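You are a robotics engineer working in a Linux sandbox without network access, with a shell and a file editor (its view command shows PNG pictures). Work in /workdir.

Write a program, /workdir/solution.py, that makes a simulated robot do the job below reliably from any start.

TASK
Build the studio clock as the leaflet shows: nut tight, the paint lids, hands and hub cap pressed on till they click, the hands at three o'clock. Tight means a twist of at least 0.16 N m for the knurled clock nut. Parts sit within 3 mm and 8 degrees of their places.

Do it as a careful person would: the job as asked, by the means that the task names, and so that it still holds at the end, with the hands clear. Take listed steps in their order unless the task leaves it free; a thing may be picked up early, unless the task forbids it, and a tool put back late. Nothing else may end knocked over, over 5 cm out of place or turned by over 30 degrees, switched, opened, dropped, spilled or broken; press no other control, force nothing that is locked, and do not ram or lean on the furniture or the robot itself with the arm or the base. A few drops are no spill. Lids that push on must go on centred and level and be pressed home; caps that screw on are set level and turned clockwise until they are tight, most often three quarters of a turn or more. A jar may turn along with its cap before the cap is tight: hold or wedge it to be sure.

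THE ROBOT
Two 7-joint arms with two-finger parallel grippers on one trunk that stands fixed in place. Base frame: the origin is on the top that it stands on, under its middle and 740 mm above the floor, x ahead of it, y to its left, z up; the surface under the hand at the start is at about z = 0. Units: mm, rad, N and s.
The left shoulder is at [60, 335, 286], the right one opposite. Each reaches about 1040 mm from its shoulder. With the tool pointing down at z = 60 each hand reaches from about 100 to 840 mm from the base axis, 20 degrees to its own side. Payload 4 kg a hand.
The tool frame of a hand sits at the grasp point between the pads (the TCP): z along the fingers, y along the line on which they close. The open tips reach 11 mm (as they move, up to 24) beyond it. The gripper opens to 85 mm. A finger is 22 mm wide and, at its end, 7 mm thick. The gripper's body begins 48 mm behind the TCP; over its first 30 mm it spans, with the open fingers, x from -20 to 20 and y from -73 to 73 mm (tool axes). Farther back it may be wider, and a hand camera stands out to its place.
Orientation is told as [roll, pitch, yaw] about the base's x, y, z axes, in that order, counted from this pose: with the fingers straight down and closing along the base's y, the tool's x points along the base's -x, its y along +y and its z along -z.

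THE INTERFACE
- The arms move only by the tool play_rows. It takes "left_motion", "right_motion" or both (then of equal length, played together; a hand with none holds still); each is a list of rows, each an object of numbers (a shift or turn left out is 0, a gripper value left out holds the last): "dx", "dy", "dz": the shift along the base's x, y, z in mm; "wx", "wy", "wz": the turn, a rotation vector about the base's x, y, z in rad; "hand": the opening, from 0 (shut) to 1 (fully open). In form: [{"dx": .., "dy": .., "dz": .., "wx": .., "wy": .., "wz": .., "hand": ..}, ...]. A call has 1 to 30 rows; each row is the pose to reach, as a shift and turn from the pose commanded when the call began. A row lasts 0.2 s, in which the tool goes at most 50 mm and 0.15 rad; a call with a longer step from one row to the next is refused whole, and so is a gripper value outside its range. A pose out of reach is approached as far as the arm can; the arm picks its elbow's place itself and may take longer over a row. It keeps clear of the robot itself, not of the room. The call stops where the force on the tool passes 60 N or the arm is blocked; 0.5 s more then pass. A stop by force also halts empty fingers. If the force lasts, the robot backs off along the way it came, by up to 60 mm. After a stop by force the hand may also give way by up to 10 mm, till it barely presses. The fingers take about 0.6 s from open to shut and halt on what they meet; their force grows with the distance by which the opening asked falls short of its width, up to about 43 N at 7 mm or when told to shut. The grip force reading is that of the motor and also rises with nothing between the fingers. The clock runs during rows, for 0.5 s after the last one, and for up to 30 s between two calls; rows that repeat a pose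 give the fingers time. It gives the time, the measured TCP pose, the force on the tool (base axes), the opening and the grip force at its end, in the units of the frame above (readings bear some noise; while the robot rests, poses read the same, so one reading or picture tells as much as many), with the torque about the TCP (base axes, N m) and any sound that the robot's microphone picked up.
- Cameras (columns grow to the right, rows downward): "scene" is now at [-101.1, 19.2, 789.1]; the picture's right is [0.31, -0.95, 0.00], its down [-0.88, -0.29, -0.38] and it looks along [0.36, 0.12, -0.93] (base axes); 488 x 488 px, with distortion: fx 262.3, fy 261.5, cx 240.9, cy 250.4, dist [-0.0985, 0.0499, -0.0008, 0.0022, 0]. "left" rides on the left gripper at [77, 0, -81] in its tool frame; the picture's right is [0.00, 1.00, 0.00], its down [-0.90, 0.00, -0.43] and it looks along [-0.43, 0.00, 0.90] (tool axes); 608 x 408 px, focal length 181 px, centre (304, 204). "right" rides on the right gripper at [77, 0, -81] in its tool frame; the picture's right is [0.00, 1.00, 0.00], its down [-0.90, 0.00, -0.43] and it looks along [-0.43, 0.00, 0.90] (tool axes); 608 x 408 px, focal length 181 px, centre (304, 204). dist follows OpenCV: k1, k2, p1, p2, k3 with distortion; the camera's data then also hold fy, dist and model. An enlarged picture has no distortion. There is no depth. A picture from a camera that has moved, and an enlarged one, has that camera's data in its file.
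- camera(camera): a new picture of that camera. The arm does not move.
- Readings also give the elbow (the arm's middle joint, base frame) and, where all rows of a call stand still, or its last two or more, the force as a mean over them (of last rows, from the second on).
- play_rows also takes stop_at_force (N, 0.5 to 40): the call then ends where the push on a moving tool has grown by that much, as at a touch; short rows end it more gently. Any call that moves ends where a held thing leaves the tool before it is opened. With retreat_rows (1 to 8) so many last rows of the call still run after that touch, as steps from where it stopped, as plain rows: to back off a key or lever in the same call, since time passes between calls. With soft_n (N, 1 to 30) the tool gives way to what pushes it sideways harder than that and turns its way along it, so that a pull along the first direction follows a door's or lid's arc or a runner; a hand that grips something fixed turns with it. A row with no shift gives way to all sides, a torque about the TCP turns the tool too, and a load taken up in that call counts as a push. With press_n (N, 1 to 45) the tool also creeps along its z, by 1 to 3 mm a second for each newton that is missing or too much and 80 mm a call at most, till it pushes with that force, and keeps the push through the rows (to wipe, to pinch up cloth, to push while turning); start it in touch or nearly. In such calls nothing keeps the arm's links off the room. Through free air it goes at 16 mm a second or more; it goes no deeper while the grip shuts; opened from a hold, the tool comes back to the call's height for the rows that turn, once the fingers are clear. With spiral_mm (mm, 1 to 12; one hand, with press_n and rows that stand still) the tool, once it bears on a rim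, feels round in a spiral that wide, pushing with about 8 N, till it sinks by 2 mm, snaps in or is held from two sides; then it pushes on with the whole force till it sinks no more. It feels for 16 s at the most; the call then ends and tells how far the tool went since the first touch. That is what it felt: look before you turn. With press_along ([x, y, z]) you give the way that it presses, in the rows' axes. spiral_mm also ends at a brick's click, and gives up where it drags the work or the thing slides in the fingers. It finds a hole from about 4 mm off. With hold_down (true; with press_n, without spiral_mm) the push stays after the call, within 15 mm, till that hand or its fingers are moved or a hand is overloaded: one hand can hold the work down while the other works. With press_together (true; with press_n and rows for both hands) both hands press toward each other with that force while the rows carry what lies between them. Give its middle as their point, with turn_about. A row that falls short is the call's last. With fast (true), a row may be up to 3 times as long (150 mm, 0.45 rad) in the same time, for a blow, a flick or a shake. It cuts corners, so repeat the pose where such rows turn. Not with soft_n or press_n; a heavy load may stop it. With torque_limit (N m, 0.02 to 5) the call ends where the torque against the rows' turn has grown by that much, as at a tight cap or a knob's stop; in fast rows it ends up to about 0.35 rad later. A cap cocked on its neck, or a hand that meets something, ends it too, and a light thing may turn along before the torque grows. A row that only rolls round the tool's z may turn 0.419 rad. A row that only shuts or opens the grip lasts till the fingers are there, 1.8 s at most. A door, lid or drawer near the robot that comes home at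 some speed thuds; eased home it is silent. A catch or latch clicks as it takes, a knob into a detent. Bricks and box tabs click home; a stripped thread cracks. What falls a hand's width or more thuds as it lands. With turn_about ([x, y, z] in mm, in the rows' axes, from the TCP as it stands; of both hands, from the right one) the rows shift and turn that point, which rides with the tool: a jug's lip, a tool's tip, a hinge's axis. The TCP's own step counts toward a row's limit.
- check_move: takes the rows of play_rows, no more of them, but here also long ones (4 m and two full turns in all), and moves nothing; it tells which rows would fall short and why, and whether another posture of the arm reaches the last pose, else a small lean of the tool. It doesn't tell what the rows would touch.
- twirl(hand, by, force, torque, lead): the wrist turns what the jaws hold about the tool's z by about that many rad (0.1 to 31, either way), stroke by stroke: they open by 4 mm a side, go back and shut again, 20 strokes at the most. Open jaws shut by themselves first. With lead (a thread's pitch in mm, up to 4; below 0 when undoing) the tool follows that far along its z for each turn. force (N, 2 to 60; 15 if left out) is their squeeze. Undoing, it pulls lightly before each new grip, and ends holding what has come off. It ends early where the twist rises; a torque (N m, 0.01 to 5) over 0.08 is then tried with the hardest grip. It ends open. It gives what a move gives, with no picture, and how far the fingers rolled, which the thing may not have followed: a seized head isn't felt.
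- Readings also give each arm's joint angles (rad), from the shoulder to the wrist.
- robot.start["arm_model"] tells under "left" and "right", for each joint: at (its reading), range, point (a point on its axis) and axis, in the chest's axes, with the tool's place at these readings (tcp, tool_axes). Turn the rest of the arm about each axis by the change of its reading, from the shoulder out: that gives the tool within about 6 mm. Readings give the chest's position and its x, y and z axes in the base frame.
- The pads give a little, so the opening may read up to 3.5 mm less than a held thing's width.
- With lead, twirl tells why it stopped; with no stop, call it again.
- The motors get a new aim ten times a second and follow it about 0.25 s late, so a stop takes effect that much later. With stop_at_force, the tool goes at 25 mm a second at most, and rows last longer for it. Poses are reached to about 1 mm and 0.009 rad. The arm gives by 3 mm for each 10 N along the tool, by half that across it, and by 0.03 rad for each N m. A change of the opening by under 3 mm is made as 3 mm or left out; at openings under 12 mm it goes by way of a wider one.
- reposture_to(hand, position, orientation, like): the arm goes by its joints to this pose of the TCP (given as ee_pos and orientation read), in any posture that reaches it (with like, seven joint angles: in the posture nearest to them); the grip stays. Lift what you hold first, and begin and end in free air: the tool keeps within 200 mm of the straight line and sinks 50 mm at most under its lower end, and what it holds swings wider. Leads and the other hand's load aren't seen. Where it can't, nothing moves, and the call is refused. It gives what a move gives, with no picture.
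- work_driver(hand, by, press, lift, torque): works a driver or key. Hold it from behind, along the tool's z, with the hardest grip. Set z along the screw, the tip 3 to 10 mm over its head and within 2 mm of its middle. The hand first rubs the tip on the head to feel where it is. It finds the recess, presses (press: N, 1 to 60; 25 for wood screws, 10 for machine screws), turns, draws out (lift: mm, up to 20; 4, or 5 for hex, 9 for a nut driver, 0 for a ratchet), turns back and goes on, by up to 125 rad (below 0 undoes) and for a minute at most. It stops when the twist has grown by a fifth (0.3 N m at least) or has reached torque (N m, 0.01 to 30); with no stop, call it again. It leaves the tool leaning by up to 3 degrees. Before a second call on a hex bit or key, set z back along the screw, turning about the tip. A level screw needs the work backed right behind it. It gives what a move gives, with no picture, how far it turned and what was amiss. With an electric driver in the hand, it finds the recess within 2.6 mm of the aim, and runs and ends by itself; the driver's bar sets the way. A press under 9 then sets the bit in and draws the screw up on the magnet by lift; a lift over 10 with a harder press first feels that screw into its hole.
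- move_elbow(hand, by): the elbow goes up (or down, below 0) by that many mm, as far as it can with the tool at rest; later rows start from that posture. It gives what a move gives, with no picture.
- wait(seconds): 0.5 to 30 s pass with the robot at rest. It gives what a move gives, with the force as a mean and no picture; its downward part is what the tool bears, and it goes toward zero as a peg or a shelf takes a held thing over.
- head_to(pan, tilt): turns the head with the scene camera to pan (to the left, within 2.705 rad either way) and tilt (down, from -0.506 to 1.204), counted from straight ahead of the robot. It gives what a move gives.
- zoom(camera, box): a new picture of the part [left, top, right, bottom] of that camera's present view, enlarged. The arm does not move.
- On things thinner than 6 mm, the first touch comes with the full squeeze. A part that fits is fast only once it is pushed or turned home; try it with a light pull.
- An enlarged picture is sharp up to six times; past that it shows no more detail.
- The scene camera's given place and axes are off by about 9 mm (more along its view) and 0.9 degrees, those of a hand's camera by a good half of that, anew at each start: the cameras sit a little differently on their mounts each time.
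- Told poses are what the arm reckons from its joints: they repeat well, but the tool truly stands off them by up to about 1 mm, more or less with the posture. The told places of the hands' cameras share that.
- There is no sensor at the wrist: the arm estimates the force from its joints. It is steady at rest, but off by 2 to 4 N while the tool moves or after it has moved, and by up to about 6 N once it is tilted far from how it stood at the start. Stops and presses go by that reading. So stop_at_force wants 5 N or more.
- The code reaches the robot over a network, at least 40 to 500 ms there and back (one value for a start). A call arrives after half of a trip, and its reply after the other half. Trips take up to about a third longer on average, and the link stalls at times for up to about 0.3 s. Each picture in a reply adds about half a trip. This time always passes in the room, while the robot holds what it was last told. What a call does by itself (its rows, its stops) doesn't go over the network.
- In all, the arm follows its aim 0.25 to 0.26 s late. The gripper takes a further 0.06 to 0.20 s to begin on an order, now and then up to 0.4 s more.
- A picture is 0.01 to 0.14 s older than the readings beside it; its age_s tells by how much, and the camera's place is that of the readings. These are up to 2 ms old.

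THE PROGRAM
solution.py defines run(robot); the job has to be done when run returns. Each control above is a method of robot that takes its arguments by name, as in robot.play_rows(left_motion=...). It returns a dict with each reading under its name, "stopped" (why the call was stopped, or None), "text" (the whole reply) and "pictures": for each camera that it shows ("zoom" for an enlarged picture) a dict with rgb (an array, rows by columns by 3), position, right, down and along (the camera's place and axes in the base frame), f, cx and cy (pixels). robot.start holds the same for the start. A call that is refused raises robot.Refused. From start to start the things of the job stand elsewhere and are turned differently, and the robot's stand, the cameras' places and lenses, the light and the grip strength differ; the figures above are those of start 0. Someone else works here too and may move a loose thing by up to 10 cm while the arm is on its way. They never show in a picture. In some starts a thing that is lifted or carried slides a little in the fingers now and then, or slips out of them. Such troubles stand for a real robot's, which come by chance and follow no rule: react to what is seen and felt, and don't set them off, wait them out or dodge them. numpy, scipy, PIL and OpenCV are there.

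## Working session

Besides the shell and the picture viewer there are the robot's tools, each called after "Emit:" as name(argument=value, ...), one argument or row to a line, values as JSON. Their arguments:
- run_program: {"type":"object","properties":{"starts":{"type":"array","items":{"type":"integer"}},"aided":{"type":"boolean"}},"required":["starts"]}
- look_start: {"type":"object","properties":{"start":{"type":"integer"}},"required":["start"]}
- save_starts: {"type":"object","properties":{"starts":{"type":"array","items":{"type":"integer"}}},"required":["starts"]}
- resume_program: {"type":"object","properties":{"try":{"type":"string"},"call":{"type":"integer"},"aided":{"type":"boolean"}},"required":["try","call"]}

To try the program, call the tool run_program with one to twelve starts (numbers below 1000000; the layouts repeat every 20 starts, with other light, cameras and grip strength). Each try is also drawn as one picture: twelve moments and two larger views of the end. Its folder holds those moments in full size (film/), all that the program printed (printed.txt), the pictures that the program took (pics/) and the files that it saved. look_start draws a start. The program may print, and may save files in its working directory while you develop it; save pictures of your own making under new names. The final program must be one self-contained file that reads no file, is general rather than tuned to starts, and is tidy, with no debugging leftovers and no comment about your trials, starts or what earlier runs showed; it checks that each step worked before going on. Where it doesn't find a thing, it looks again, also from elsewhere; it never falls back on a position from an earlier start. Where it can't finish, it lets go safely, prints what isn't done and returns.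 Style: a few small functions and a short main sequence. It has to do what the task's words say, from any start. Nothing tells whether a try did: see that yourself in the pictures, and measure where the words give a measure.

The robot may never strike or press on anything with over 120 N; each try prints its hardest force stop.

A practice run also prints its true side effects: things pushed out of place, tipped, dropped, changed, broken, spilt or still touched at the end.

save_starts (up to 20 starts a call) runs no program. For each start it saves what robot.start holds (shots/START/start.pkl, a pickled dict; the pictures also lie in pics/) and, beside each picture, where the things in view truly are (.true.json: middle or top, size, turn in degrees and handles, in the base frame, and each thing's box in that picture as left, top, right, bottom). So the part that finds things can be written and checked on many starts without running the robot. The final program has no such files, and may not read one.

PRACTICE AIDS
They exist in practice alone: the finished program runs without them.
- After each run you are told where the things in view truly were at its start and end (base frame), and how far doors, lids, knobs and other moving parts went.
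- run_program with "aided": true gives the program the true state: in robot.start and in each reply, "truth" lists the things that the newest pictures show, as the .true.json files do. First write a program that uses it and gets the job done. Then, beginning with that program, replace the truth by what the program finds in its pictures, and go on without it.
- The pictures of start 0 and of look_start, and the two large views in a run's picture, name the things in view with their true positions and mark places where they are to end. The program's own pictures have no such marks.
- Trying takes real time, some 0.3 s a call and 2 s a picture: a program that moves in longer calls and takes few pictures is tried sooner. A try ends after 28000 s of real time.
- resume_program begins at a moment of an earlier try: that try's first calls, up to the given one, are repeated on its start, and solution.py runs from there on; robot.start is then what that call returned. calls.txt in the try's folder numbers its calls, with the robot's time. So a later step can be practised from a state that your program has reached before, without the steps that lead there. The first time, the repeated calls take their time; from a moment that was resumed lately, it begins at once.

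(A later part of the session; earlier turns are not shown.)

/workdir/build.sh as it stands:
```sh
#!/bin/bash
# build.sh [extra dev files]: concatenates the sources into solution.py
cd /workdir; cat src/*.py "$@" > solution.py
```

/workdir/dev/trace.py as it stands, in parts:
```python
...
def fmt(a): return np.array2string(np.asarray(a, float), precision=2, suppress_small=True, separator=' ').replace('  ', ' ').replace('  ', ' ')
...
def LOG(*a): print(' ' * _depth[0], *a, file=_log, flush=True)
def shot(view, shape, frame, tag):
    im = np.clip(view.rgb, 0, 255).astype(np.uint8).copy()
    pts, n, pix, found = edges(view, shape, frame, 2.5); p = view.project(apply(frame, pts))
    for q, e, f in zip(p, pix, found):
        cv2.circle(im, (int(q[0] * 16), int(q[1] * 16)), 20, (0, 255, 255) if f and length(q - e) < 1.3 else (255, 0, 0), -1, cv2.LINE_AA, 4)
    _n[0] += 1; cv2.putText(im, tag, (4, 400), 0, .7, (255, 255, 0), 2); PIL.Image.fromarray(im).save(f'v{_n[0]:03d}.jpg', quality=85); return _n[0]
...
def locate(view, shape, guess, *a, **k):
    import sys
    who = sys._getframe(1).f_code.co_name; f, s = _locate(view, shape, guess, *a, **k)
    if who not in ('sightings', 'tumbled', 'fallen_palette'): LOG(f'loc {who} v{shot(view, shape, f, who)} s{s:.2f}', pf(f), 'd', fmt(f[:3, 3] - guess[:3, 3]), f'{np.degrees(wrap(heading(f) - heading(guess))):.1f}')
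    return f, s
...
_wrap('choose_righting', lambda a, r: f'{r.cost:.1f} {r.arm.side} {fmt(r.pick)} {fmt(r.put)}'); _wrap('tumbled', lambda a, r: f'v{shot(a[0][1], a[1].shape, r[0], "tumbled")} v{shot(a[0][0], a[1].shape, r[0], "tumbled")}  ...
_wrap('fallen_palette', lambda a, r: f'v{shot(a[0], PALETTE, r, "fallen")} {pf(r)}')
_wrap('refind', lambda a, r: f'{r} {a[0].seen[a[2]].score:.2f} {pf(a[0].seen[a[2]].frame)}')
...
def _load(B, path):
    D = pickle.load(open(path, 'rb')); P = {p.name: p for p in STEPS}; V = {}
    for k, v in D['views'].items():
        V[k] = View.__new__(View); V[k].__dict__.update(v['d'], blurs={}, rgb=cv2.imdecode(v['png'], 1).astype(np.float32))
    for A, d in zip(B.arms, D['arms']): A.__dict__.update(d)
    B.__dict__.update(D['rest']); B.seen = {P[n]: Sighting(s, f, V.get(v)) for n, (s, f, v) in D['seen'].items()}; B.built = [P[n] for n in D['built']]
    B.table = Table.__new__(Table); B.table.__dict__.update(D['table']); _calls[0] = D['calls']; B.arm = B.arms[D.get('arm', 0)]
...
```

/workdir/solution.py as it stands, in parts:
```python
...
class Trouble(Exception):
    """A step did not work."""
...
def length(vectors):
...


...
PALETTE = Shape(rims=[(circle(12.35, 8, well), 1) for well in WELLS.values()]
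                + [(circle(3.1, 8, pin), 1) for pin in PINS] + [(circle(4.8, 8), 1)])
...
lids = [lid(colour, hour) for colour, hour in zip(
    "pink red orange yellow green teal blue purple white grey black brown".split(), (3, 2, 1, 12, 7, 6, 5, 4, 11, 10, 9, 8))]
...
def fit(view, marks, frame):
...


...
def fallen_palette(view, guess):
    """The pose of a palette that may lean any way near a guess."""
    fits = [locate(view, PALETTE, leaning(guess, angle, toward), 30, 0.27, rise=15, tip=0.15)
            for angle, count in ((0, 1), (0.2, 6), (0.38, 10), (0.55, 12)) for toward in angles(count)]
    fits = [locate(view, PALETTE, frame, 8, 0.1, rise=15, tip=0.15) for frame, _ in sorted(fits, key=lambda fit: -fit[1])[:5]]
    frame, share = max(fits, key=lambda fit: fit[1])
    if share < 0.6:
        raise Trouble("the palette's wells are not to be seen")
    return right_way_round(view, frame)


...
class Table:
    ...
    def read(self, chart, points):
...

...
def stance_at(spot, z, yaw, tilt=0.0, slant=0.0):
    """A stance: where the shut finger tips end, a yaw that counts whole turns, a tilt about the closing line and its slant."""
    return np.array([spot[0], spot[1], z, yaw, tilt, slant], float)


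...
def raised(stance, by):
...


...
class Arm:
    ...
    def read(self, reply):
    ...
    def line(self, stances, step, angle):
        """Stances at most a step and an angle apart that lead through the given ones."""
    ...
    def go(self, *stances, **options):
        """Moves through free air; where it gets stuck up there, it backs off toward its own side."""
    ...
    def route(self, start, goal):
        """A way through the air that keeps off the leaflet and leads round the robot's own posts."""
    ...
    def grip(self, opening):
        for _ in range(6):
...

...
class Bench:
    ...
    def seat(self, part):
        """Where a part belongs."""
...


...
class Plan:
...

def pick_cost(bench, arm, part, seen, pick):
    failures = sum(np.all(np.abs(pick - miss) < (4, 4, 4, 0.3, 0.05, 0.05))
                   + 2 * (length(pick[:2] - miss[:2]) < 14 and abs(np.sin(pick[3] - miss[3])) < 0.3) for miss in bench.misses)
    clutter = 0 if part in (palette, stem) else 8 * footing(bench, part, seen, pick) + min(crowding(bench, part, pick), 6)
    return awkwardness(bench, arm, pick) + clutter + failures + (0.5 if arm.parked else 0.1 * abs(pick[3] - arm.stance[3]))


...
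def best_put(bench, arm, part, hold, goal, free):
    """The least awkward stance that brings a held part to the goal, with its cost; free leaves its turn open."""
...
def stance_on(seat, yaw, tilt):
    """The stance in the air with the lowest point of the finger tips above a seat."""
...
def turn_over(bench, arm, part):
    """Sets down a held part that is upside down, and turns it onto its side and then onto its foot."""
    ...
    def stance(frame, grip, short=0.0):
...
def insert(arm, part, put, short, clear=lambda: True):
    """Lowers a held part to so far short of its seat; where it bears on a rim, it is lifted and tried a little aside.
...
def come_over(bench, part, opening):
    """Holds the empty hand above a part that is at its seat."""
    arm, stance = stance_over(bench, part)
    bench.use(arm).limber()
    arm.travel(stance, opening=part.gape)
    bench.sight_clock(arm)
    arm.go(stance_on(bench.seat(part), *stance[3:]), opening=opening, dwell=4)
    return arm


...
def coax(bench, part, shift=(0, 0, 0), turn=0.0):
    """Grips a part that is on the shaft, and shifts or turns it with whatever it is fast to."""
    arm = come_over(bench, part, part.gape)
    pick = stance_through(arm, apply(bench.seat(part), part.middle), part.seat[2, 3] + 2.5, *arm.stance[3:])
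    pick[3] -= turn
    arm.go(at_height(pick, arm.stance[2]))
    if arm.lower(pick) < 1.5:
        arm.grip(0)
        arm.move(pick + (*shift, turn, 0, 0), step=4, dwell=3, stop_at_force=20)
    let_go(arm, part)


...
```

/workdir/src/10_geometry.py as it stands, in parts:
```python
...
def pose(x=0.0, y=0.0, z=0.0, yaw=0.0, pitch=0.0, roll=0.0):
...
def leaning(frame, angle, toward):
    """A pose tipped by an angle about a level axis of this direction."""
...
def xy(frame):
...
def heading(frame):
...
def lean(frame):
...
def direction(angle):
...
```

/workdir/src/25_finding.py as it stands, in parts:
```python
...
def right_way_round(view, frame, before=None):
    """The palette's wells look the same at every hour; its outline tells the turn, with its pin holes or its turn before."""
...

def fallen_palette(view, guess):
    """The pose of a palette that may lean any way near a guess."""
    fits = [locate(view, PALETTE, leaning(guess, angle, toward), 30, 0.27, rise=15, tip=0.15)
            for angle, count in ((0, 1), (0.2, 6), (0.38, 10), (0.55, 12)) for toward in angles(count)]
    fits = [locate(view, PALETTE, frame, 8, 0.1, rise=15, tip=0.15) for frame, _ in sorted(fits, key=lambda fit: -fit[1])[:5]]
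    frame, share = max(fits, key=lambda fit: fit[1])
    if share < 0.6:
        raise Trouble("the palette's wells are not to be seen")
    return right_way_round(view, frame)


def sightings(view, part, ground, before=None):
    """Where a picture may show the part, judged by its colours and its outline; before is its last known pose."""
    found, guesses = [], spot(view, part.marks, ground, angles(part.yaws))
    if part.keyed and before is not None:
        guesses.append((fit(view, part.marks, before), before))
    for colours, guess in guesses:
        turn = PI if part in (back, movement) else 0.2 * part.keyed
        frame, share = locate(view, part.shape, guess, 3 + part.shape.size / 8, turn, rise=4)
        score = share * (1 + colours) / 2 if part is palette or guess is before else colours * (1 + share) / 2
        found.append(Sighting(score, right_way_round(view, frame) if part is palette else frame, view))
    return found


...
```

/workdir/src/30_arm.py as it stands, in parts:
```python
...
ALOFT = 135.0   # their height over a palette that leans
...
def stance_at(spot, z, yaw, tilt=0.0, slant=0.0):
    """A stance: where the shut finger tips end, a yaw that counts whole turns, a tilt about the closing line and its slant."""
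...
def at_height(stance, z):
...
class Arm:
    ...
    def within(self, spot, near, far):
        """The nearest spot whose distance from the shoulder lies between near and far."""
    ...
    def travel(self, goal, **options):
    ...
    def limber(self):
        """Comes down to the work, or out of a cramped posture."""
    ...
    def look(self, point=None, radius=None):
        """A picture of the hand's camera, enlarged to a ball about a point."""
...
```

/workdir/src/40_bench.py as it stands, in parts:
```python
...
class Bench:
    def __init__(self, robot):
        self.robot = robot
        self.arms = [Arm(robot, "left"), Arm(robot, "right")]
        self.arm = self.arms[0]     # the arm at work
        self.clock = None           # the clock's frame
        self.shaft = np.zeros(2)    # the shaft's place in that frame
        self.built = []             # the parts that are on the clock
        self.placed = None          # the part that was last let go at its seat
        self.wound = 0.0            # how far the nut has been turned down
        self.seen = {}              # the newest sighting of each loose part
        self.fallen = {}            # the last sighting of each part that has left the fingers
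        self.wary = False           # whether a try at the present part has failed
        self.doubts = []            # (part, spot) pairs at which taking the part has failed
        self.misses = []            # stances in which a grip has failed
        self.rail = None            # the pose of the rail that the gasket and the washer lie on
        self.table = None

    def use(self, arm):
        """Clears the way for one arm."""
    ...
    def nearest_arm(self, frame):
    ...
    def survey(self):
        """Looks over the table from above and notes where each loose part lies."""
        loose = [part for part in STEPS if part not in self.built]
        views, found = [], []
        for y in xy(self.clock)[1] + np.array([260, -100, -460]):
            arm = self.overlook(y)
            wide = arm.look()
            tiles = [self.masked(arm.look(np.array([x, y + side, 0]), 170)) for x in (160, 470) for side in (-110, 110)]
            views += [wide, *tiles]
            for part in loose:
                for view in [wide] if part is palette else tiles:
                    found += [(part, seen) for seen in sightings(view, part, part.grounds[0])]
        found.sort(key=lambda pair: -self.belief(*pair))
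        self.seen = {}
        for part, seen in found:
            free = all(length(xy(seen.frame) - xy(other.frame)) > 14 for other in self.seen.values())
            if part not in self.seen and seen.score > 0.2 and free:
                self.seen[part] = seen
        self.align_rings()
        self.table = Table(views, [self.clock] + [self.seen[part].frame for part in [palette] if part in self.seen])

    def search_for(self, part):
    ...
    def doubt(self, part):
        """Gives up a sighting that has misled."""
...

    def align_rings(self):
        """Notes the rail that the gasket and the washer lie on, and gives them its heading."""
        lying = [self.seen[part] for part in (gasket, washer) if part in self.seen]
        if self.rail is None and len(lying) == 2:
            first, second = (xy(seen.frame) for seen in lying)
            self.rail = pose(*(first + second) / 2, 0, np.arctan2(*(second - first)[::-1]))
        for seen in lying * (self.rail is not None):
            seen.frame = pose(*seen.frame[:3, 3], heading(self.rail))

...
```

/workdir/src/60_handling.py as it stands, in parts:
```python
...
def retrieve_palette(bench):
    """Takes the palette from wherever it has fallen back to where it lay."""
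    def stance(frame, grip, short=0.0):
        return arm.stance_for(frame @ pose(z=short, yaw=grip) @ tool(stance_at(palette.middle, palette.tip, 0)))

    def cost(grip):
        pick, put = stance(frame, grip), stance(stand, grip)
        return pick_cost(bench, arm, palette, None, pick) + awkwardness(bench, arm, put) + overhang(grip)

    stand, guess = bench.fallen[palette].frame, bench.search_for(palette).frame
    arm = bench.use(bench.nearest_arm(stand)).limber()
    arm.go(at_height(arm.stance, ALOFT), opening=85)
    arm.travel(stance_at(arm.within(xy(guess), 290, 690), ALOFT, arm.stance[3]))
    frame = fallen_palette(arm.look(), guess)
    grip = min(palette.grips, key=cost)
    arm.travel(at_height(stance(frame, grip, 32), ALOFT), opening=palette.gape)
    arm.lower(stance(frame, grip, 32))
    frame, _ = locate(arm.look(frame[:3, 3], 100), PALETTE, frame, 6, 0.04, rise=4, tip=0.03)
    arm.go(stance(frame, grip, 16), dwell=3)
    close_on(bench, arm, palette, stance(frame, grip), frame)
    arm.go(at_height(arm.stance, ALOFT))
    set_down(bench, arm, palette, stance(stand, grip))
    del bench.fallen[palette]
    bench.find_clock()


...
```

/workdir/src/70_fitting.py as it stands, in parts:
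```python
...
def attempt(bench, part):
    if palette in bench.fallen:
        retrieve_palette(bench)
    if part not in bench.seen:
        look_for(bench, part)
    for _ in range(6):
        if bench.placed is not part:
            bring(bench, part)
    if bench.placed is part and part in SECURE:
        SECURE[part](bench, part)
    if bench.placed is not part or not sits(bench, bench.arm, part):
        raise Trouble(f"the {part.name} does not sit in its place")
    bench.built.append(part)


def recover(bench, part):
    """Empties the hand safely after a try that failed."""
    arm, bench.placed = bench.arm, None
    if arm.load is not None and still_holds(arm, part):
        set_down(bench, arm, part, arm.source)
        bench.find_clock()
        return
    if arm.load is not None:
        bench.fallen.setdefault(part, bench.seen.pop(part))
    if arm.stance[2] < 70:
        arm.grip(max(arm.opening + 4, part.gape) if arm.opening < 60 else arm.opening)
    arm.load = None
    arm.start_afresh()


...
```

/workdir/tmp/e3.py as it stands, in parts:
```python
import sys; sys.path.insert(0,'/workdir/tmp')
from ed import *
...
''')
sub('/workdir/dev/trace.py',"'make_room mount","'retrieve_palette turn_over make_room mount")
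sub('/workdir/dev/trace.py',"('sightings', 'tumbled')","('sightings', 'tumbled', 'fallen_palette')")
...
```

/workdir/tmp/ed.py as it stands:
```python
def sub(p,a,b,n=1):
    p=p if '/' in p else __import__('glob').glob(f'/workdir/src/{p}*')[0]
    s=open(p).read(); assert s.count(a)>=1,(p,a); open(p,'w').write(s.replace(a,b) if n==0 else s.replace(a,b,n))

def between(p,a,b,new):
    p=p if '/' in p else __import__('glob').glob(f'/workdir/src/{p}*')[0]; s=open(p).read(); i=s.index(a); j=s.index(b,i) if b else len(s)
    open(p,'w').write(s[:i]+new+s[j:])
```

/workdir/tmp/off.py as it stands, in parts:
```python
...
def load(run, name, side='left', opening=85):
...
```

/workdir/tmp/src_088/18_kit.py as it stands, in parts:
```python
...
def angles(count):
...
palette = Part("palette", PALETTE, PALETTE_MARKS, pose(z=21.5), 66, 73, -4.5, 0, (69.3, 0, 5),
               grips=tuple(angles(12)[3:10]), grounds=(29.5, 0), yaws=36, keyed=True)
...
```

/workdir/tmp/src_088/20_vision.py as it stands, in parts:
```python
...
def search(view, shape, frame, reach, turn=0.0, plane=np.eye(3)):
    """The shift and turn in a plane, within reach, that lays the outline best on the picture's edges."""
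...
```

```bash
cd /workdir && cat > tmp/e4.py <<'E'
import sys; sys.path.insert(0,'/workdir/tmp')
from ed import *
sub('70','stance_on(bench.seat(part), *stance[3:])','stance_on(bench.seat(part), *stance[3:5])')
sub('70','+ 2.5, *arm.stance[3:])','+ 2.5, *arm.stance[3:5])')
sub('25','''    fits = [locate(view, PALETTE, frame, 8, 0.1, rise=15, tip=0.15) for frame, _ in sorted(fits, key=lambda fit: -fit[1])[:5]]
    frame, share = max(fits, key=lambda fit: fit[1])
''','''    fits.sort(key=lambda fit: -fit[1])
    fits = [locate(view, PALETTE, frame, 8, 0.1, rise=15, tip=0.15) for frame, _ in fits[:5]]
    frame, share = max(fits, key=lambda fit: fit[1])
''')
sub('30','a yaw that counts whole turns, a tilt about the closing line and its slant.','a yaw that counts turns, a tilt about the closing line and its slant.')
between('50','    failures = sum(','    clutter =','''    failures = sum(likeness(pick, miss) for miss in bench.misses)
''')
sub('50','def pick_cost(','''def likeness(pick, other):
    """Two for stances whose fingers close along much the same line, three if they are alike in all."""
    same_line = length(pick[:2] - other[:2]) < 14 and abs(np.sin(pick[3] - other[3])) < 0.3
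    return 2 * same_line + np.all(np.abs(pick - other) < (4, 4, 4, 0.3, 0.05, 0.05))


def pick_cost(''')
sub('/workdir/dev/trace.py',"    for A, d in zip(B.arms, D['arms']): A.__dict__.update(d)\n","    for A, d in zip(B.arms, D['arms']): A.__dict__.update(d); A.stance = np.r_[A.stance, 0][:6]\n    D['rest']['misses'] = [np.r_[m, 0][:6] for m in D['rest']['misses']]\n")
E
python3 tmp/e4.py; cat > dev/drop2.py <<'E'

# ======== practice: a fallen palette, an overturned nut
_done = set(); _hover = hover
def _key(B): return int(abs(B.robot.start['left_ee_pos'][0] * 10 + B.robot.start['right_ee_pos'][1] * 70))
def hover(B, A, part):
    import random
    rng = random.Random(_key(B) + SEED)
    if part is palette and part not in _done:
        _done.add(part)
        _, put = best_put(B, A, part, A.load, B.seat(part), False)
        way = A.line(A.route(A.stance, raised(put, 59)), 20, 0.125); f = rng.uniform(0.35, 0.98)
        A.go(*way[:int(f * len(way))]); A.grip(75); A.grip(0); LOG('DROP', f, fmt(A.stance)); raise Trouble('drop')
    if part is nut and part not in _done:
        _done.add(part); turn_over(B, A, part); raise Trouble('flip')
    return _hover(B, A, part)
_m5 = mount
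def mount(B, part):
    if part is lids[0] or part is washer and _key(B) % NUTS: raise Trouble('enough')
    _m5(B, part)
_print = print
def print(*a, **k): _print(*(a if 'file' in k else [' '.join(map(str, a))[:70]]), **k)
E
echo "SEED = 0; NUTS = 3" > tmp/sd.py; ./build.sh; python3 tmp/lint.py | tail -3; ./build.sh dev/trace.py tmp/sd.py dev/drop2.py; python3 -c "import ast;ast.parse(open('/workdir/solution.py').read())"
```

```text
place_washer unused locals {'bench'}
place_snap unused locals {'bench'}
1991 lines
```

Emit:
run_program(
  starts=[154,173,160,165,178,169],
  aided=true,
)

```text
start 154: the program ran to its end; ended at 560 s after 246 calls; force stops 0; side effects: none; picture: runs/089_start154/film.png
truly, at the start (base frame, mm): clock back middle [333.0, 261.0, 15.0], turned -33.0 degrees; clock movement middle [554.0, -65.0, 31.0], turned 72.0 degrees; rubber gasket middle [216.0, 52.0, 17.0], turned -92.0 degrees; wooden palette middle [389.0, 578.0, 34.0], turned -6.0 degrees; brass washer middle [266.0, 50.0, 17.0], turned -92.0 degrees; knurled clock nut middle [317.0, 61.0, 13.0], turned 143.0 degrees; yellow paint lid middle [136.0, 0.0, 11.0], turned 25.0 degrees; orange paint lid middle [265.0, -260.0, 11.0], turned -22.0 degrees; red paint lid middle [275.0, -204.0, 11.0], turned 101.0 degrees; pink paint lid middle [253.0, -47.0, 11.0], turned -105.0 degrees; purple paint lid middle [325.0, -152.0, 11.0], turned -85.0 degrees; blue paint lid middle [409.0, -82.0, 11.0], turned -86.0 degrees; teal paint lid middle [319.0, -37.0, 11.0], turned -86.0 degrees; green paint lid middle [459.0, -32.0, 11.0], turned -108.0 degrees; brown paint lid middle [153.0, -68.0, 11.0], turned 39.0 degrees; black paint lid middle [359.0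, -104.0, 11.0], turned -27.0 degrees
truly, at the end (base frame, mm): clock back middle [331.0, 239.0, 15.0], turned -3.0 degrees; clock movement middle [332.0, 244.0, 35.0], turned -3.0 degrees; wooden palette middle [295.0, 240.0, 26.0], turned -3.0 degrees; brass washer middle [266.0, 50.0, 17.0], turned -92.0 degrees; knurled clock nut middle [317.0, 61.0, 13.0], turned 143.0 degrees; yellow paint lid middle [136.0, 0.0, 11.0], turned 25.0 degrees; orange paint lid middle [265.0, -260.0, 11.0], turned -22.0 degrees; red paint lid middle [275.0, -204.0, 11.0], turned 101.0 degrees; pink paint lid middle [253.0, -47.0, 11.0], turned -105.0 degrees; purple paint lid middle [325.0, -152.0, 11.0], turned -85.0 degrees; blue paint lid middle [409.0, -82.0, 11.0], turned -86.0 degrees; teal paint lid middle [319.0, -37.0, 11.0], turned -86.0 degrees; green paint lid middle [459.0, -32.0, 11.0], turned -108.0 degrees; brown paint lid middle [153.0, -68.0, 11.0], turned 39.0 degrees; black paint lid middle [359.0, -104.0, 11.0], turned -27.0 degrees; grey paint lid middle [375.0, -216.0, 11.0], turned 131.0 degrees
#151 drop
Stopped: enough. Not fitted: washer, nut, pink lid, red lid, orange li
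built 3 cpu 101

start 173: the program ran to its end; ended at 1026 s after 517 calls; force stops 0; side effects: none; picture: runs/089_start173/film.png
truly, at the start (base frame, mm): clock back middle [249.0, 640.0, 15.0], turned 121.0 degrees; clock movement middle [561.0, 211.0, 31.0], turned 54.0 degrees; rubber gasket middle [240.0, 440.0, 17.0], turned -90.0 degrees; wooden palette middle [283.0, 969.0, 34.0], turned 17.0 degrees; brass washer middle [290.0, 440.0, 17.0], turned -90.0 degrees; knurled clock nut middle [341.0, 410.0, 13.0], turned -82.0 degrees; orange paint lid middle [164.0, 207.0, 11.0], turned 106.0 degrees; red paint lid middle [254.0, 182.0, 11.0], turned -168.0 degrees; pink paint lid middle [360.0, 357.0, 11.0], turned -96.0 degrees; purple paint lid middle [206.0, 269.0, 11.0], turned 118.0 degrees; blue paint lid middle [449.0, 291.0, 11.0], turned 102.0 degrees; teal paint lid middle [193.0, 361.0, 11.0], turned -119.0 degrees; green paint lid middle [408.0, 358.0, 11.0], turned -90.0 degrees; brown paint lid middle [158.0, 311.0, 11.0], turned 24.0 degrees; black paint lid middle [477.0, 344.0, 11.0], turned -78.0 degrees; grey paint lid middle [393.0, 299.0, 11.0], turned -60.0 degrees
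truly, at the end (base frame, mm): clock movement middle [250.0, 624.0, 35.0], turned 34.0 degrees; wooden palette middle [223.0, 599.0, 26.0], turned 34.0 degrees; brass washer middle [253.0, 620.0, 31.0], turned -55.0 degrees; knurled clock nut middle [253.0, 619.0, 36.0], turned 13.0 degrees; yellow paint lid middle [81.0, 455.0, 11.0], turned 94.0 degrees; orange paint lid middle [164.0, 207.0, 11.0], turned 106.0 degrees; red paint lid middle [254.0, 182.0, 11.0], turned -168.0 degrees; pink paint lid middle [360.0, 357.0, 11.0], turned -96.0 degrees; purple paint lid middle [206.0, 269.0, 11.0], turned 118.0 degrees; blue paint lid middle [449.0, 291.0, 11.0], turned 102.0 degrees; teal paint lid middle [193.0, 361.0, 11.0], turned -119.0 degrees; green paint lid middle [408.0, 358.0, 11.0], turned -90.0 degrees; brown paint lid middle [158.0, 311.0, 11.0], turned 24.0 degrees; black paint lid middle [477.0, 344.0, 11.0], turned -78.0 degrees; grey paint lid middle [393.0, 299.0, 11.0], turned -60.0 degrees; white paint lid middle [311.0, 264.0, 11.0], turned 43.0 degrees
#153 drop
#175 palette is nowhere to be seen
#326 flip
#374 nut does not take on thread
Stopped: enough. Not fitted: pink lid, red lid, orange lid, yellow lid
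built 5 cpu 139

start 160: the program ran to its end; ended at 561 s after 245 calls; force stops 0; side effects: none; picture: runs/089_start160/film.png
truly, at the start (base frame, mm): clock back middle [269.0, 181.0, 15.0], turned 96.0 degrees; clock movement middle [465.0, -250.0, 31.0], turned -164.0 degrees; rubber gasket middle [240.0, -10.0, 17.0], turned -90.0 degrees; wooden palette middle [317.0, 469.0, 34.0], turned 17.0 degrees; brass washer middle [290.0, -10.0, 17.0], turned -90.0 degrees; knurled clock nut middle [331.0, 14.0, 13.0], turned 11.0 degrees; yellow paint lid middle [146.0, 33.0, 11.0], turned -41.0 degrees; orange paint lid middle [179.0, -164.0, 11.0], turned 160.0 degrees; red paint lid middle [356.0, -208.0, 11.0], turned 40.0 degrees; pink paint lid middle [365.0, -90.0, 11.0], turned -104.0 degrees; purple paint lid middle [205.0, -248.0, 11.0], turned -165.0 degrees; blue paint lid middle [347.0, -157.0, 11.0], turned -76.0 degrees; teal paint lid middle [191.0, 27.0, 11.0], turned -101.0 degrees; green paint lid middle [416.0, -96.0, 11.0], turned -118.0 degrees; brown paint lid middle [217.0, -116.0, 11.0], turned -62.0 degrees; black paint lid middle [417.0, -161.0, 11.0], turned -83.0 degrees
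truly, at the end (base frame, mm): clock back middle [270.0, 162.0, 15.0], turned 10.0 degrees; clock movement middle [270.0, 167.0, 35.0], turned 9.0 degrees; wooden palette middle [235.0, 155.0, 26.0], turned 10.0 degrees; brass washer middle [290.0, -10.0, 17.0], turned -90.0 degrees; knurled clock nut middle [331.0, 14.0, 13.0], turned 11.0 degrees; yellow paint lid middle [146.0, 33.0, 11.0], turned -41.0 degrees; orange paint lid middle [179.0, -164.0, 11.0], turned 160.0 degrees; red paint lid middle [356.0, -208.0, 11.0], turned 40.0 degrees; pink paint lid middle [365.0, -90.0, 11.0], turned -104.0 degrees; purple paint lid middle [205.0, -248.0, 11.0], turned -165.0 degrees; blue paint lid middle [347.0, -157.0, 11.0], turned -76.0 degrees; teal paint lid middle [191.0, 27.0, 11.0], turned -101.0 degrees; green paint lid middle [416.0, -96.0, 11.0], turned -118.0 degrees; brown paint lid middle [217.0, -116.0, 11.0], turned -62.0 degrees; black paint lid middle [417.0, -161.0, 11.0], turned -83.0 degrees; grey paint lid middle [322.0, -256.0, 11.0], turned -161.0 degrees
#150 drop
Stopped: enough. Not fitted: washer, nut, pink lid, red lid, orange li
built 3 cpu 100

start 165: the program ran to its end; ended at 844 s after 388 calls; force stops 0; side effects: none; picture: runs/089_start165/film.png
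truly, at the start (base frame, mm): clock back middle [297.0, 248.0, 15.0], turned -64.0 degrees; clock movement middle [496.0, -143.0, 31.0], turned 103.0 degrees; rubber gasket middle [226.0, 38.0, 17.0], turned -87.0 degrees; wooden palette middle [275.0, 524.0, 34.0], turned -7.0 degrees; brass washer middle [275.0, 41.0, 17.0], turned -87.0 degrees; knurled clock nut middle [337.0, 2.0, 13.0], turned -110.0 degrees; yellow paint lid middle [110.0, 11.0, 11.0], turned 61.0 degrees; orange paint lid middle [155.0, -96.0, 11.0], turned -77.0 degrees; red paint lid middle [253.0, -46.0, 11.0], turned 73.0 degrees; pink paint lid middle [368.0, -50.0, 11.0], turned -91.0 degrees; purple paint lid middle [375.0, -201.0, 11.0], turned 38.0 degrees; blue paint lid middle [370.0, -151.0, 11.0], turned 2.0 degrees; teal paint lid middle [303.0, -50.0, 11.0], turned -99.0 degrees; green paint lid middle [414.0, -52.0, 11.0], turned -93.0 degrees; brown paint lid middle [282.0, -178.0, 11.0], turned 65.0 degrees; black paint lid middle [485.0, -78.0, 11.0], turned -96.0 degrees
truly, at the end (base frame, mm): clock back middle [297.0, 248.0, 15.0], turned 23.0 degrees; clock movement middle [296.0, 253.0, 35.0], turned 23.0 degrees; wooden palette middle [265.0, 234.0, 26.0], turned 23.0 degrees; brass washer middle [275.0, 41.0, 17.0], turned -87.0 degrees; knurled clock nut middle [337.0, 2.0, 13.0], turned -110.0 degrees; yellow paint lid middle [110.0, 11.0, 11.0], turned 61.0 degrees; orange paint lid middle [155.0, -96.0, 11.0], turned -77.0 degrees; red paint lid middle [253.0, -46.0, 11.0], turned 73.0 degrees; pink paint lid middle [368.0, -50.0, 11.0], turned -91.0 degrees; purple paint lid middle [375.0, -201.0, 11.0], turned 38.0 degrees; blue paint lid middle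 [370.0, -151.0, 11.0], turned 2.0 degrees; teal paint lid middle [303.0, -50.0, 11.0], turned -99.0 degrees; green paint lid middle [414.0, -52.0, 11.0], turned -93.0 degrees; brown paint lid middle [282.0, -178.0, 11.0], turned 65.0 degrees; black paint lid middle [485.0, -78.0, 11.0], turned -96.0 degrees; grey paint lid middle [406.0, -278.0, 11.0], turned 172.0 degrees
#158 drop
#187 palette's wells are not to be seen
#216 palette's wells are not to be seen
#245 palette's wells are not to be seen
#274 palette's wells are not to be seen
#303 palette's wells are not to be seen
Stopped: enough. Not fitted: washer, nut, pink lid, red lid, orange li
built 3 cpu 239

start 178: the program ran to its end; ended at 467 s after 227 calls; force stops 0; side effects: none; picture: runs/089_start178/film.png
truly, at the start (base frame, mm): clock back middle [186.0, 149.0, 15.0], turned 15.0 degrees; clock movement middle [430.0, 174.0, 31.0], turned 146.0 degrees; rubber gasket middle [218.0, -60.0, 17.0], turned -91.0 degrees; wooden palette middle [340.0, 423.0, 34.0], turned -7.0 degrees; brass washer middle [268.0, -61.0, 17.0], turned -91.0 degrees; knurled clock nut middle [244.0, -10.0, 11.0], turned 149.0 degrees; yellow paint lid middle [162.0, -78.0, 11.0], turned 61.0 degrees; orange paint lid middle [200.0, -160.0, 11.0], turned -109.0 degrees; red paint lid middle [224.0, -274.0, 11.0], turned 75.0 degrees; pink paint lid middle [339.0, -141.0, 11.0], turned 25.0 degrees; purple paint lid middle [285.0, -327.0, 11.0], turned 157.0 degrees; blue paint lid middle [362.0, -214.0, 11.0], turned -138.0 degrees; teal paint lid middle [263.0, -142.0, 11.0], turned -93.0 degrees; green paint lid middle [472.0, -148.0, 11.0], turned -62.0 degrees; brown paint lid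 middle [251.0, -212.0, 11.0], turned -112.0 degrees; black paint lid middle [422.0, -151.0, 11.0], turned 18.0 degrees
truly, at the end (base frame, mm): clock back middle [186.0, 149.0, 15.0], turned 15.0 degrees; clock movement middle [185.0, 154.0, 35.0], turned 15.0 degrees; wooden palette middle [151.0, 140.0, 26.0], turned 15.0 degrees; brass washer middle [268.0, -61.0, 17.0], turned -91.0 degrees; knurled clock nut middle [244.0, -10.0, 11.0], turned 149.0 degrees; yellow paint lid middle [162.0, -78.0, 11.0], turned 61.0 degrees; orange paint lid middle [200.0, -160.0, 11.0], turned -109.0 degrees; red paint lid middle [224.0, -274.0, 11.0], turned 75.0 degrees; pink paint lid middle [339.0, -141.0, 11.0], turned 25.0 degrees; purple paint lid middle [285.0, -327.0, 11.0], turned 157.0 degrees; blue paint lid middle [362.0, -214.0, 11.0], turned -138.0 degrees; teal paint lid middle [263.0, -142.0, 11.0], turned -93.0 degrees; green paint lid middle [472.0, -148.0, 11.0], turned -62.0 degrees; brown paint lid middle [251.0, -212.0, 11.0], turned -112.0 degrees; black paint lid middle [422.0, -151.0, 11.0], turned 18.0 degrees; grey paint lid middle [593.0, -155.0, 11.0], turned 142.0 degrees
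#142 drop
Stopped: enough. Not fitted: washer, nut, pink lid, red lid, orange li
built 3 cpu 100

start 169: the program ran to its end; ended at 739 s after 315 calls; force stops 0; side effects: none; picture: runs/089_start169/film.png
truly, at the start (base frame, mm): clock back middle [324.0, 221.0, 15.0], turned 158.0 degrees; clock movement middle [432.0, -325.0, 31.0], turned 74.0 degrees; rubber gasket middle [229.0, 17.0, 17.0], turned -89.0 degrees; wooden palette middle [317.0, 504.0, 34.0], turned -1.0 degrees; brass washer middle [279.0, 18.0, 17.0], turned -89.0 degrees; knurled clock nut middle [326.0, 19.0, 13.0], turned -89.0 degrees; yellow paint lid middle [178.0, 55.0, 11.0], turned -107.0 degrees; orange paint lid middle [195.0, -222.0, 11.0], turned -99.0 degrees; red paint lid middle [366.0, -220.0, 11.0], turned -63.0 degrees; pink paint lid middle [354.0, -79.0, 11.0], turned -80.0 degrees; purple paint lid middle [314.0, -252.0, 11.0], turned -113.0 degrees; blue paint lid middle [462.0, -67.0, 11.0], turned -92.0 degrees; teal paint lid middle [207.0, -96.0, 11.0], turned -94.0 degrees; green paint lid middle [411.0, -93.0, 11.0], turned -70.0 degrees; brown paint lid middle [146.0, -102.0, 11.0], turned 41.0 degrees; black paint lid middle [373.0, -136.0, 11.0], turned -81.0 degrees
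truly, at the end (base frame, mm): clock back middle [326.0, 199.0, 15.0], turned 179.0 degrees; clock movement middle [327.0, 194.0, 35.0], turned 180.0 degrees; wooden palette middle [363.0, 198.0, 26.0], turned 179.0 degrees; brass washer middle [279.0, 18.0, 17.0], turned -89.0 degrees; knurled clock nut middle [326.0, 19.0, 13.0], turned -89.0 degrees; yellow paint lid middle [178.0, 55.0, 11.0], turned -107.0 degrees; orange paint lid middle [195.0, -222.0, 11.0], turned -99.0 degrees; red paint lid middle [366.0, -220.0, 11.0], turned -63.0 degrees; pink paint lid middle [354.0, -79.0, 11.0], turned -80.0 degrees; purple paint lid middle [314.0, -252.0, 11.0], turned -113.0 degrees; blue paint lid middle [462.0, -67.0, 11.0], turned -92.0 degrees; teal paint lid middle [207.0, -96.0, 11.0], turned -94.0 degrees; green paint lid middle [411.0, -93.0, 11.0], turned -70.0 degrees; brown paint lid middle [146.0, -102.0, 11.0], turned 41.0 degrees; black paint lid middle [373.0, -136.0, 11.0], turned -81.0 degrees; grey paint lid middle [422.0, -146.0, 11.0], turned 107.0 degrees
#69 right arm  row 4 (right hand): held thing left tool; command
#209 drop
Stopped: enough. Not fitted: washer, nut, pink lid, red lid, orange li
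built 3 cpu 139
```

```bash
cd /workdir; cp -r src tmp/src_089; for s in 154 173 160 165 178 169; do echo "== $s"; awk '/DROP/{f=1} /bring palette/{if(f)exit} f' runs/089_start$s/log.txt | sed 's/survey [a-z].*\(palette 0[^]]*]\).*/SV \1/' | grep "DROP\|SV\|fallen_pal\|loc retr\|lower\|grip 0\|TROUBLE\|move " | cut -c1-120 | uniq; done; ls runs/089_start165/pics | grep "left.png" | tr '\n' ' '
```

```text
== 154
   DROP 0.9377062095842494 [315.78 341.51 90.  1.95 0.  0. ]
   !! TROUBLE drop
   SV palette 0.77[372. 325.]
   fallen_palette v31 [372.18 324.44 37.33 -26.9 20.82]
   lower -0.1 [313.58 365.05 58.25 2.65 0.06 0.36] F[ 2. -1.2 0.2] o73.3 
   loc retrieve_palette v32 s1.00 [371.97 323.92 37.35 -26.78 20.96] d [-0.21 -0.53 0.02] 0.1
   lower 0.1 [309.32 353.6 28.5 2.65 0.06 0.36] F[ 1. -1.3 1.5] o73.3 
   grip 0 -> [310.04 354.22 30.33 2.65 0.07 0.36] F[ 1.3 -0.1 5.7] o66.4 
   grip 0 -> [310.14 354.22 30.33 2.65 0.07 0.36] F[ 1.3 -0.4 5.6] o66.4 
    lower 2.6 [355.84 582.05 26.58 3.03 0.  0. ] F[0.5 0.1 0.1] o65.9 stopped in row 3 (left hand): touch
== 173
   DROP 0.8477064147565858 [208.72 652.15 90.  3.83 0.  0. ]
   !! TROUBLE drop
   !! TROUBLE the palette is nowhere to be seen
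   SV palette 0.21[266. 692.]
   fallen_palette v36 [237.66 724.83 38.19 37.57 21.39]
   lower -0.4 [175.39 689.42 58.41 3.77 0.07 0.37] F[-0.7 -0.6 -0.4] o73.2 
   loc retrieve_palette v37 s1.00 [236.96 724.75 38.13 37.64 21.43] d [-0.7 -0.08 -0.06] 0.1
   lower 0.1 [183.29 681.52 29.11 3.77 0.07 0.37] F[-0.7 -0.5 0.4] o73.2 
   grip 0 -> [183.14 682.01 31.01 3.77 0.07 0.37] F[-1.8 -0.1 3.9] o66.4 
   grip 0 -> [183.14 682.11 31.01 3.77 0.07 0.37] F[-1.5 0. 4.1] o66.4 
     move fell short [252.05 959.91 26.28 3.43 0.  0. ] F[-1. -0.2 1.4] o66.0  q[-1.27 1.07 0.02 0.91 -0.02 1.16 1. ]
    lower 2.6 [252.05 959.91 26.28 3.43 0.  0. ] F[-1. -0.2 1.4] o66.0 
    move fell short [251.85 959.31 87.28 3.43 0.  0. ] F[-2.4 -3.3 -2.3] o72.8  q[-1.27 1.01 0.02 0.85 -0.02 1.28 1. ]
== 160
   DROP 0.6118221940780932 [303.53 263.02 90.  3.97 0.  0. ]
   !! TROUBLE drop
   SV palette 0.57[364. 310.]
   fallen_palette v31 [363.29 309.08 15.01 16.82 8.62]
   lower -0.0 [297.76 292.9 46.59 3.44 -0.08 0.13] F[-0.5 -0.1 2.9] o73.3 
   loc retrieve_palette v32 s1.00 [362.79 308.28 15.01 16.84 8.79] d [-0.5 -0.81 -0. ] 0.0
   lower -0.0 [296.9 287.51 15.11 3.44 -0.08 0.13] F[-1.3 -0.2 2.6] o73.3 
   grip 0 -> [297.66 287.6 16.93 3.44 -0.08 0.13] F[-0.5 0. 8.6] o66.3 
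   grip 0 -> [297.1 287.24 17.01 3.44 -0.08 0.14] F[-0.6 -0.1 11.6] o66.3 
     move fell short [284.62 460.13 26.26 3.43 -0.  0. ] F[ 0.8 -0.7 5.2] o66.3  q[-0.61 0.46 -0.1 2.44 0.17 0.26 0.07]
    lower 2.2 [284.7 460.5 26.4 3.43 0.  0. ] F[-0.8 -0.6 -0.9] o66.3 stopped in row 2 (left hand): touch
== 165
   DROP 0.7261031038489234 [310.84 293.08 90.  3.89 -0.  0. ]
   !! TROUBLE drop
   SV palette 0.23[299. 36.]
    !! TROUBLE the palette's wells are not to be seen
   SV palette 0.21[300. 35.]
    !! TROUBLE the palette's wells are not to be seen
   SV palette 0.25[296. 37.]
    !! TROUBLE the palette's wells are not to be seen
   SV palette 0.22[242. 276.]
    !! TROUBLE the palette's wells are not to be seen
   SV palette 0.20[245. 275.]
    !! TROUBLE the palette's wells are not to be seen
   SV palette 0.22[401. 335.]
   fallen_palette v31 [366.85 350.97 19.2 9.76 10.61]
   lower -0.1 [299.07 344.49 49.21 3.32 -0.05 0.18] F[ 0.6 -1.4 2.3] o73.3 
   loc retrieve_palette v32 s1.00 [366.42 350.24 18.9 9.8 10.68] d [-0.43 -0.72 -0.31] 0.0
   lower 0.0 [298.37 338.04 17.6 3.32 -0.05 0.18] F[ 0. -0.1 2.1] o73.3 
   grip 0 -> [298.84 338.21 19.25 3.32 -0.05 0.18] F[0.4 0.9 3.1] o65.9 
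   grip 0 -> [298.95 338.26 19.26 3.32 -0.05 0.18] F[1.6 1.8 6.1] o65.9 
    lower 2.1 [242.92 528.91 26.57 3.01 -0.  0. ] F[ 1.3 0.3 -1.2] o65.9 stopped in row 3 (left hand): touch
== 178
   DROP 0.3707106310073347 [312.98 310.3 90.  3.65 0.  0. ]
   !! TROUBLE drop
   SV palette 0.69[373. 339.]
   fallen_palette v32 [372.06 341.58 22.68 0.51 12.73]
   lower -0.1 [310.72 368.75 53.92 2.62 -0.08 -0.21] F[ 0.6 -0.7 1.9] o73.2 
   loc retrieve_palette v33 s1.00 [371.32 341.48 22.69 0.47 12.61] d [-0.74 -0.1 0.02] -0.0
   lower 0.7 [310.7 375.31 23.51 2.62 -0.08 -0.21] F[-0.9 0.1 0.3] o73.6 
   grip 0 -> [310.79 375.08 24.76 2.62 -0.08 -0.2 ] F[-0.7 -3.3 9.8] o66.0 
   grip 0 -> [310.79 375.08 24.76 2.62 -0.08 -0.2 ] F[-0.6 -3.3 9.7] o66.0 
    lower 2.8 [321.63 460.34 26.7 2.5 0.  0. ] F[ 0.2 -2. -1.4] o65.5 stopped in row 2 (left hand): touch
== 169
   DROP 0.8246976902733762 [296.7 238.64 90.  3.58 0.  0. ]
   !! TROUBLE drop
   SV palette 0.36[336. 309.]
   fallen_palette v40 [333.29 308.32 36.94 18.19 20.58]
   lower 0.1 [309.55 378.99 34.91 1.89 0.35 -0.06] F[-0.8 -0.1 0. ] o73.2 
   loc retrieve_palette v41 s1.00 [332.75 307.74 37.03 18.27 20.68] d [-0.55 -0.58 0.09] 0.1
   lower -0.2 [315.05 368.29 4.61 1.89 0.35 -0.06] F[-1.3 -0.8 0.9] o73.2 
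   grip 0 -> [314.59 369.01 6.6 1.88 0.36 -0.05] F[-2.9 1.5 8.1] o66.3 
   grip 0 -> [314.59 369.01 6.6 1.88 0.36 -0.05] F[-2.8 1.5 8.2] o66.3 
    lower 3.0 [354.7 575.05 26.78 1.56 0.  0. ] F[-1.6 0.4 -2. ] o66.0 stopped in row 2 (left hand): touch
000_left.png 049_left.png 056_left.png 194_left.png 200_left.png 219_left.png 226_left.png 232_left.png 251_left.png 257_left.png 264_left.png 282_left.png 289_left.png 295_left.png 313_left.png 319_left.png 326_left.png 344_left.png 350_left.png 356_left.png 374_left.png 392_left.png 412_left.png 415_left.png 418_left.png 421_left.png 
```

```bash
cd /workdir && cat > tmp/e5.py <<'E'
import sys; sys.path.insert(0,'/workdir/tmp')
from ed import *
between('25','def fallen_palette','def sightings(','''def fallen_palette(view, near):
    """The pose of a palette that may lean any way near a spot, and the share of its outline that is confirmed."""
    fits = [locate(view, PALETTE, leaning(pose(*near, 15 + 55 * angle), angle, toward), 45, 0.27, rise=15, tip=0.15)
            for angle, count in ((0, 1), (0.18, 6), (0.37, 10), (0.55, 12)) for toward in angles(count)]
    fits.sort(key=lambda fit: -fit[1])
    fits = [locate(view, PALETTE, frame, 8, 0.1, rise=15, tip=0.15) for frame, _ in fits[:5]]
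    frame, share = max(fits, key=lambda fit: fit[1])
    return right_way_round(view, frame), share


''')
sub('40','''        self.fallen = {}            # the last sighting of each part that has left the fingers
''','''        self.stand = None           # the pose that a fallen palette has to be brought back to
''')
sub('70','''    if arm.load is not None:
        bench.fallen.setdefault(part, bench.seen.pop(part))
''','''    if arm.load is not None:
        bench.lose(part, arm.now @ arm.load)
''')
sub('40','''    def align_rings(self''','''    def lose(self, part, frame):
        """Notes that a part has left the fingers in this pose; only the palette is sure to lie right below."""
        last = self.seen.pop(part)
        if part is palette:
            self.stand = last.frame if self.stand is None else self.stand
            self.seen[part] = replace(last, frame=frame)

    def align_rings(self''')
sub('70','    if palette in bench.fallen:','    if bench.stand is not None:')
between('60','    stand, guess = bench.fallen','    grip = min(palette.grips','''    near = xy((bench.seen.get(palette) or bench.search_for(palette)).frame)
    arm = bench.use(bench.nearest_arm(bench.stand)).limber()
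    arm.go(at_height(arm.stance, ALOFT), opening=85)
    arm.travel(stance_at(arm.within(near, 290, 690), ALOFT, arm.stance[3]))
    frame, share = fallen_palette(arm.look(), near)
    if share < 0.6:
        bench.doubt(palette)
        raise Trouble("the palette is not where it fell")
''')
sub('60','stance(stand, grip)','stance(bench.stand, grip)',0)
sub('60','    del bench.fallen[palette]\n','    bench.stand = None\n')
sub('/workdir/dev/trace.py','''shot(a[0], PALETTE, r, "fallen")} {pf(r)}''','''shot(a[0], PALETTE, r[0], "fallen")} {pf(r[0])} {r[1]:.2f}''')
E
python3 tmp/e5.py; cat > tmp/p2.py <<'E'
import sys,time,re,os; sys.path.insert(0,'/workdir/tmp')
from off import *
from multiprocessing import Pool
def pf(T): return np.r_[T[:3,3],np.degrees(heading(T)),np.degrees(lean(T))]
def f(s):
    R=f'089_start{s}'; L=open(f'/workdir/runs/{R}/log.txt').read(); d=np.array(re.search(r'DROP \S+ \[(.*?)\]',L).group(1).split(),float)
    near=d[:2]-69.3*direction(d[3]); out=[]
    for j in sorted(glob.glob(f'/workdir/runs/{R}/pics/*_left.json')):
        if abs(json.load(open(j))['position'][2]-240)<8:
            v=load(R,os.path.basename(j)[:-5]); fr,sh=fallen_palette(v,near); out.append(f'{s} {near} {pf(fr)} {sh:.2f} cam {v.camera[:2,3]}')
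    return '\n'.join(out[-3:])
with Pool(2) as p: print('\n'.join(p.map(f,[154,173,160,165,178,169])))
E
python3 tmp/p2.py; awk '/turn_over/{f=1} f' runs/089_start173/log.txt | grep -v "swing\|sight_clock\|wind" | cut -c1-130 | head -62 | grep -v "grip 29\|choose \|bring\|set_down"
```

```text
   turn_over left nut #302 t600
     lower 0.1 [385.32 195.02 1.77 2.36 -0.  0. ] F[-0.2 -0.4 0.1] o22.4 
    choose_righting 8.6 left [386.4 198.71 0.68 1.25 -0.6 0. ] [385. 107.4 -0.43 1.57 0.8 0. ]
    lower -0.1 [386.76 198.48 0.58 1.26 -0.6 0. ] F[-1.2 -0.1 -0.6] o34.4 
    grip 0 -> [386.66 198.58 0.48 1.26 -0.6 0. ] F[-1.1 -0.1 -0.7] o21.2 
    grip 0 -> [386.66 198.58 0.48 1.26 -0.6 0. ] F[-1.1 -0.1 -0.6] o21.2 
     lower 1.3 [385.2 106.72 0.33 1.57 0.8 0. ] F[-1.2 -2. 4.1] o20.8 
    choose_righting 5.1 left [385.22 107.31 1.39 1.57 -0.6 0. ] [445. 176.47 -3.24 1.57 0.8 0. ]
    lower -0.4 [385.21 107.45 0.96 1.58 -0.6 0. ] F[-2.1 -1.2 -2.6] o34.0 
    grip 0 -> [385.21 107.37 1.09 1.58 -0.6 0. ] F[-1.5 -0.9 -1.6] o20.8 
    grip 0 -> [385.21 107.49 1.09 1.58 -0.6 0. ] F[-1.5 -0.9 -1.4] o20.8 
     lower 1.0 [444.89 176.42 0.03 1.57 0.8 0. ] F[-2.1 -2.4 3.9] o20.8 
   !! TROUBLE flip
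  recover nut #326 t664
   refind True 0.82 [444.04 180.81 1.22 -17.05 0. ]
   take nut #334 t677
    lower 0.5 [443.81 181.19 35.26 2.59 0.  0. ] F[-2.1 -1. -0.4] o33.6 
    loc measure v68 s0.67 [444.35 180.73 -0.58 -17.05 0. ] d [ 0.31 -0.09 -1.8 ] 0.0
    crossing [444.1 180.85 -1.11]
    lower -0.1 [444.61 181.19 0.26 2.59 0.  0. ] F[-0.1 -0.8 -1.2] o33.6 
    grip 0 -> [444.73 181.28 0.35 2.59 0.01 0. ] F[ 0. -0.7 -1.2] o22.4 
    grip 0 -> [444.63 181.28 0.35 2.59 0.01 0. ] F[-0.1 -0.7 -1.2] o22.4 
   hover left nut #341 t691
    loc check_hold v69 s0.61 [251.91 617.73 75.6 58.37 0.49] d [-0.29 -1.34 0. ] 0.0
    held v70 s0.59 [-0.06 0.88 -1.29] [-0. 0.01 0. ]
   insert left nut #344 t696
    lower -0.2 [252.18 620.47 38.  3.9 0.02 0. ] F[-2. -0.7 -0.9] o22.4 
   press 6 None [252.66 620.25 31.71 3.9 0.02 0. ] F[-2.3 -1.1 7.1] o22.4 
   turn_over left nut #347 t703
     move fell short [355.35 165.15 14.1 2.36 0.  0. ] F[-1. -1. -1.8] o22.4  q[ 0.24 0.6 -0.35 2.2 0.48 0.41 -0.2 ]
     lower -0.1 [356.99 164.61 1.38 2.35 0.01 0. ] F[-2. -0.6 -1.4] o22.4 
    choose_righting 7.1 left [355.44 165.09 0.6 2.03 -0.4 0. ] [445. 164.89 1.54 1.57 1.  0. ]
    lower 0.3 [355.68 165.14 0.91 2.03 -0.4 0. ] F[-2.6 -1.1 0.5] o34.0 
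    grip 0 -> [355.71 165.08 0.91 2.03 -0.4 0. ] F[-2.5 -1.2 0.5] o21.2 
    grip 0 -> [355.71 165.08 0.91 2.03 -0.4 0. ] F[-2.6 -1.1 0.5] o21.2 
     lower 1.2 [445.49 164.87 1.72 1.57 1.  0. ] F[ 0.1 -3.4 2.9] o21.2 
    choose_righting 1.8 left [445.49 167.47 0.63 1.57 -0.6 0. ] [355. 161.48 -3.25 1.57 0.8 0. ]
    lower -0.2 [445.72 167.31 0.47 1.57 -0.6 0. ] F[-1.6 -1.8 -0.8] o34.0 
    grip 0 -> [445.72 167.31 0.47 1.57 -0.6 0. ] F[-1.6 -1.7 -0.7] o20.8 
    grip 0 -> [445.72 167.31 0.47 1.57 -0.6 0. ] F[-1.6 -1.9 -0.7] o20.8 
     lower 1.0 [355.35 161.6 -0.02 1.57 0.8 0. ] F[-1.5 -3.2 4. ] o20.8 
   !! TROUBLE the nut does not take on the thread
  recover nut #374 t771
   refind True 0.97 [356.36 165.73 0.39 55.26 0. ]multiprocessing.pool.RemoteTraceback: 
"""
Traceback (most recent call last):
  File "/workdir/tmp/p2.py", line 10, in f
    v=load(R,os.path.basename(j)[:-5]); fr,sh=fallen_palette(v,near); out.append(f'{s} {near} {pf(fr)} {sh:.2f} cam {v.camera[:2,3]}')
                                              ~~~~~~~~~~~~~~^^^^^^^^
  File "<string>", line 563, in fallen_palette
  File "<string>", line 468, in locate
  File "<string>", line 416, in search
ValueError: not enough values to unpack (expected 3, got 0)
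"""

The above exception was the direct cause of the following exception:

Traceback (most recent call last):
  File "/workdir/tmp/p2.py", line 12, in <module>
    with Pool(2) as p: print('\n'.join(p.map(f,[154,173,160,165,178,169])))
                                       ~~~~~^^^^^^^^^^^^^^^^^^^^^^^^^^^^^
ValueError: not enough values to unpack (expected 3, got 0)
```

```bash
cd /workdir && python3 - <<'E'
import sys; sys.path.insert(0,'/workdir/tmp')
from ed import *
sub('20','''    found = []
    for loop, sign''','''    found = [(np.zeros((0, 3)), np.zeros((0, 2)), np.zeros(0))]
    for loop, sign''')
E
python3 tmp/p2.py
```

```text
154 [341.43 277.13] [372.16 324.47  37.28 -26.9   20.78] 0.88 cam [435.98 291.73]
173 [262.24 696.18] [237.66 724.85  38.22  37.56  21.34] 0.76 cam [334.22 656.4 ]
160 [350.38 314.08] [363.28 309.09  14.99  16.81   8.61] 1.00 cam [435.42 274.19]
165 [361.62 340.24] [366.8  350.88  18.71   9.75  10.5 ] 1.00 cam [405.53 226.61]
165 [361.62 340.24] [366.93 350.92  18.45   9.78  10.54] 1.00 cam [405.02 225.89]
165 [361.62 340.24] [366.8  350.94  19.09   9.75  10.58] 1.00 cam [470.77 315.29]
178 [373.51 344.03] [372.06 341.59  22.67   0.51  12.72] 1.00 cam [438.99 308.46]
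169 [359.45 268.06] [333.29 308.31  36.94  18.19  20.59] 1.00 cam [419.   272.64]
```

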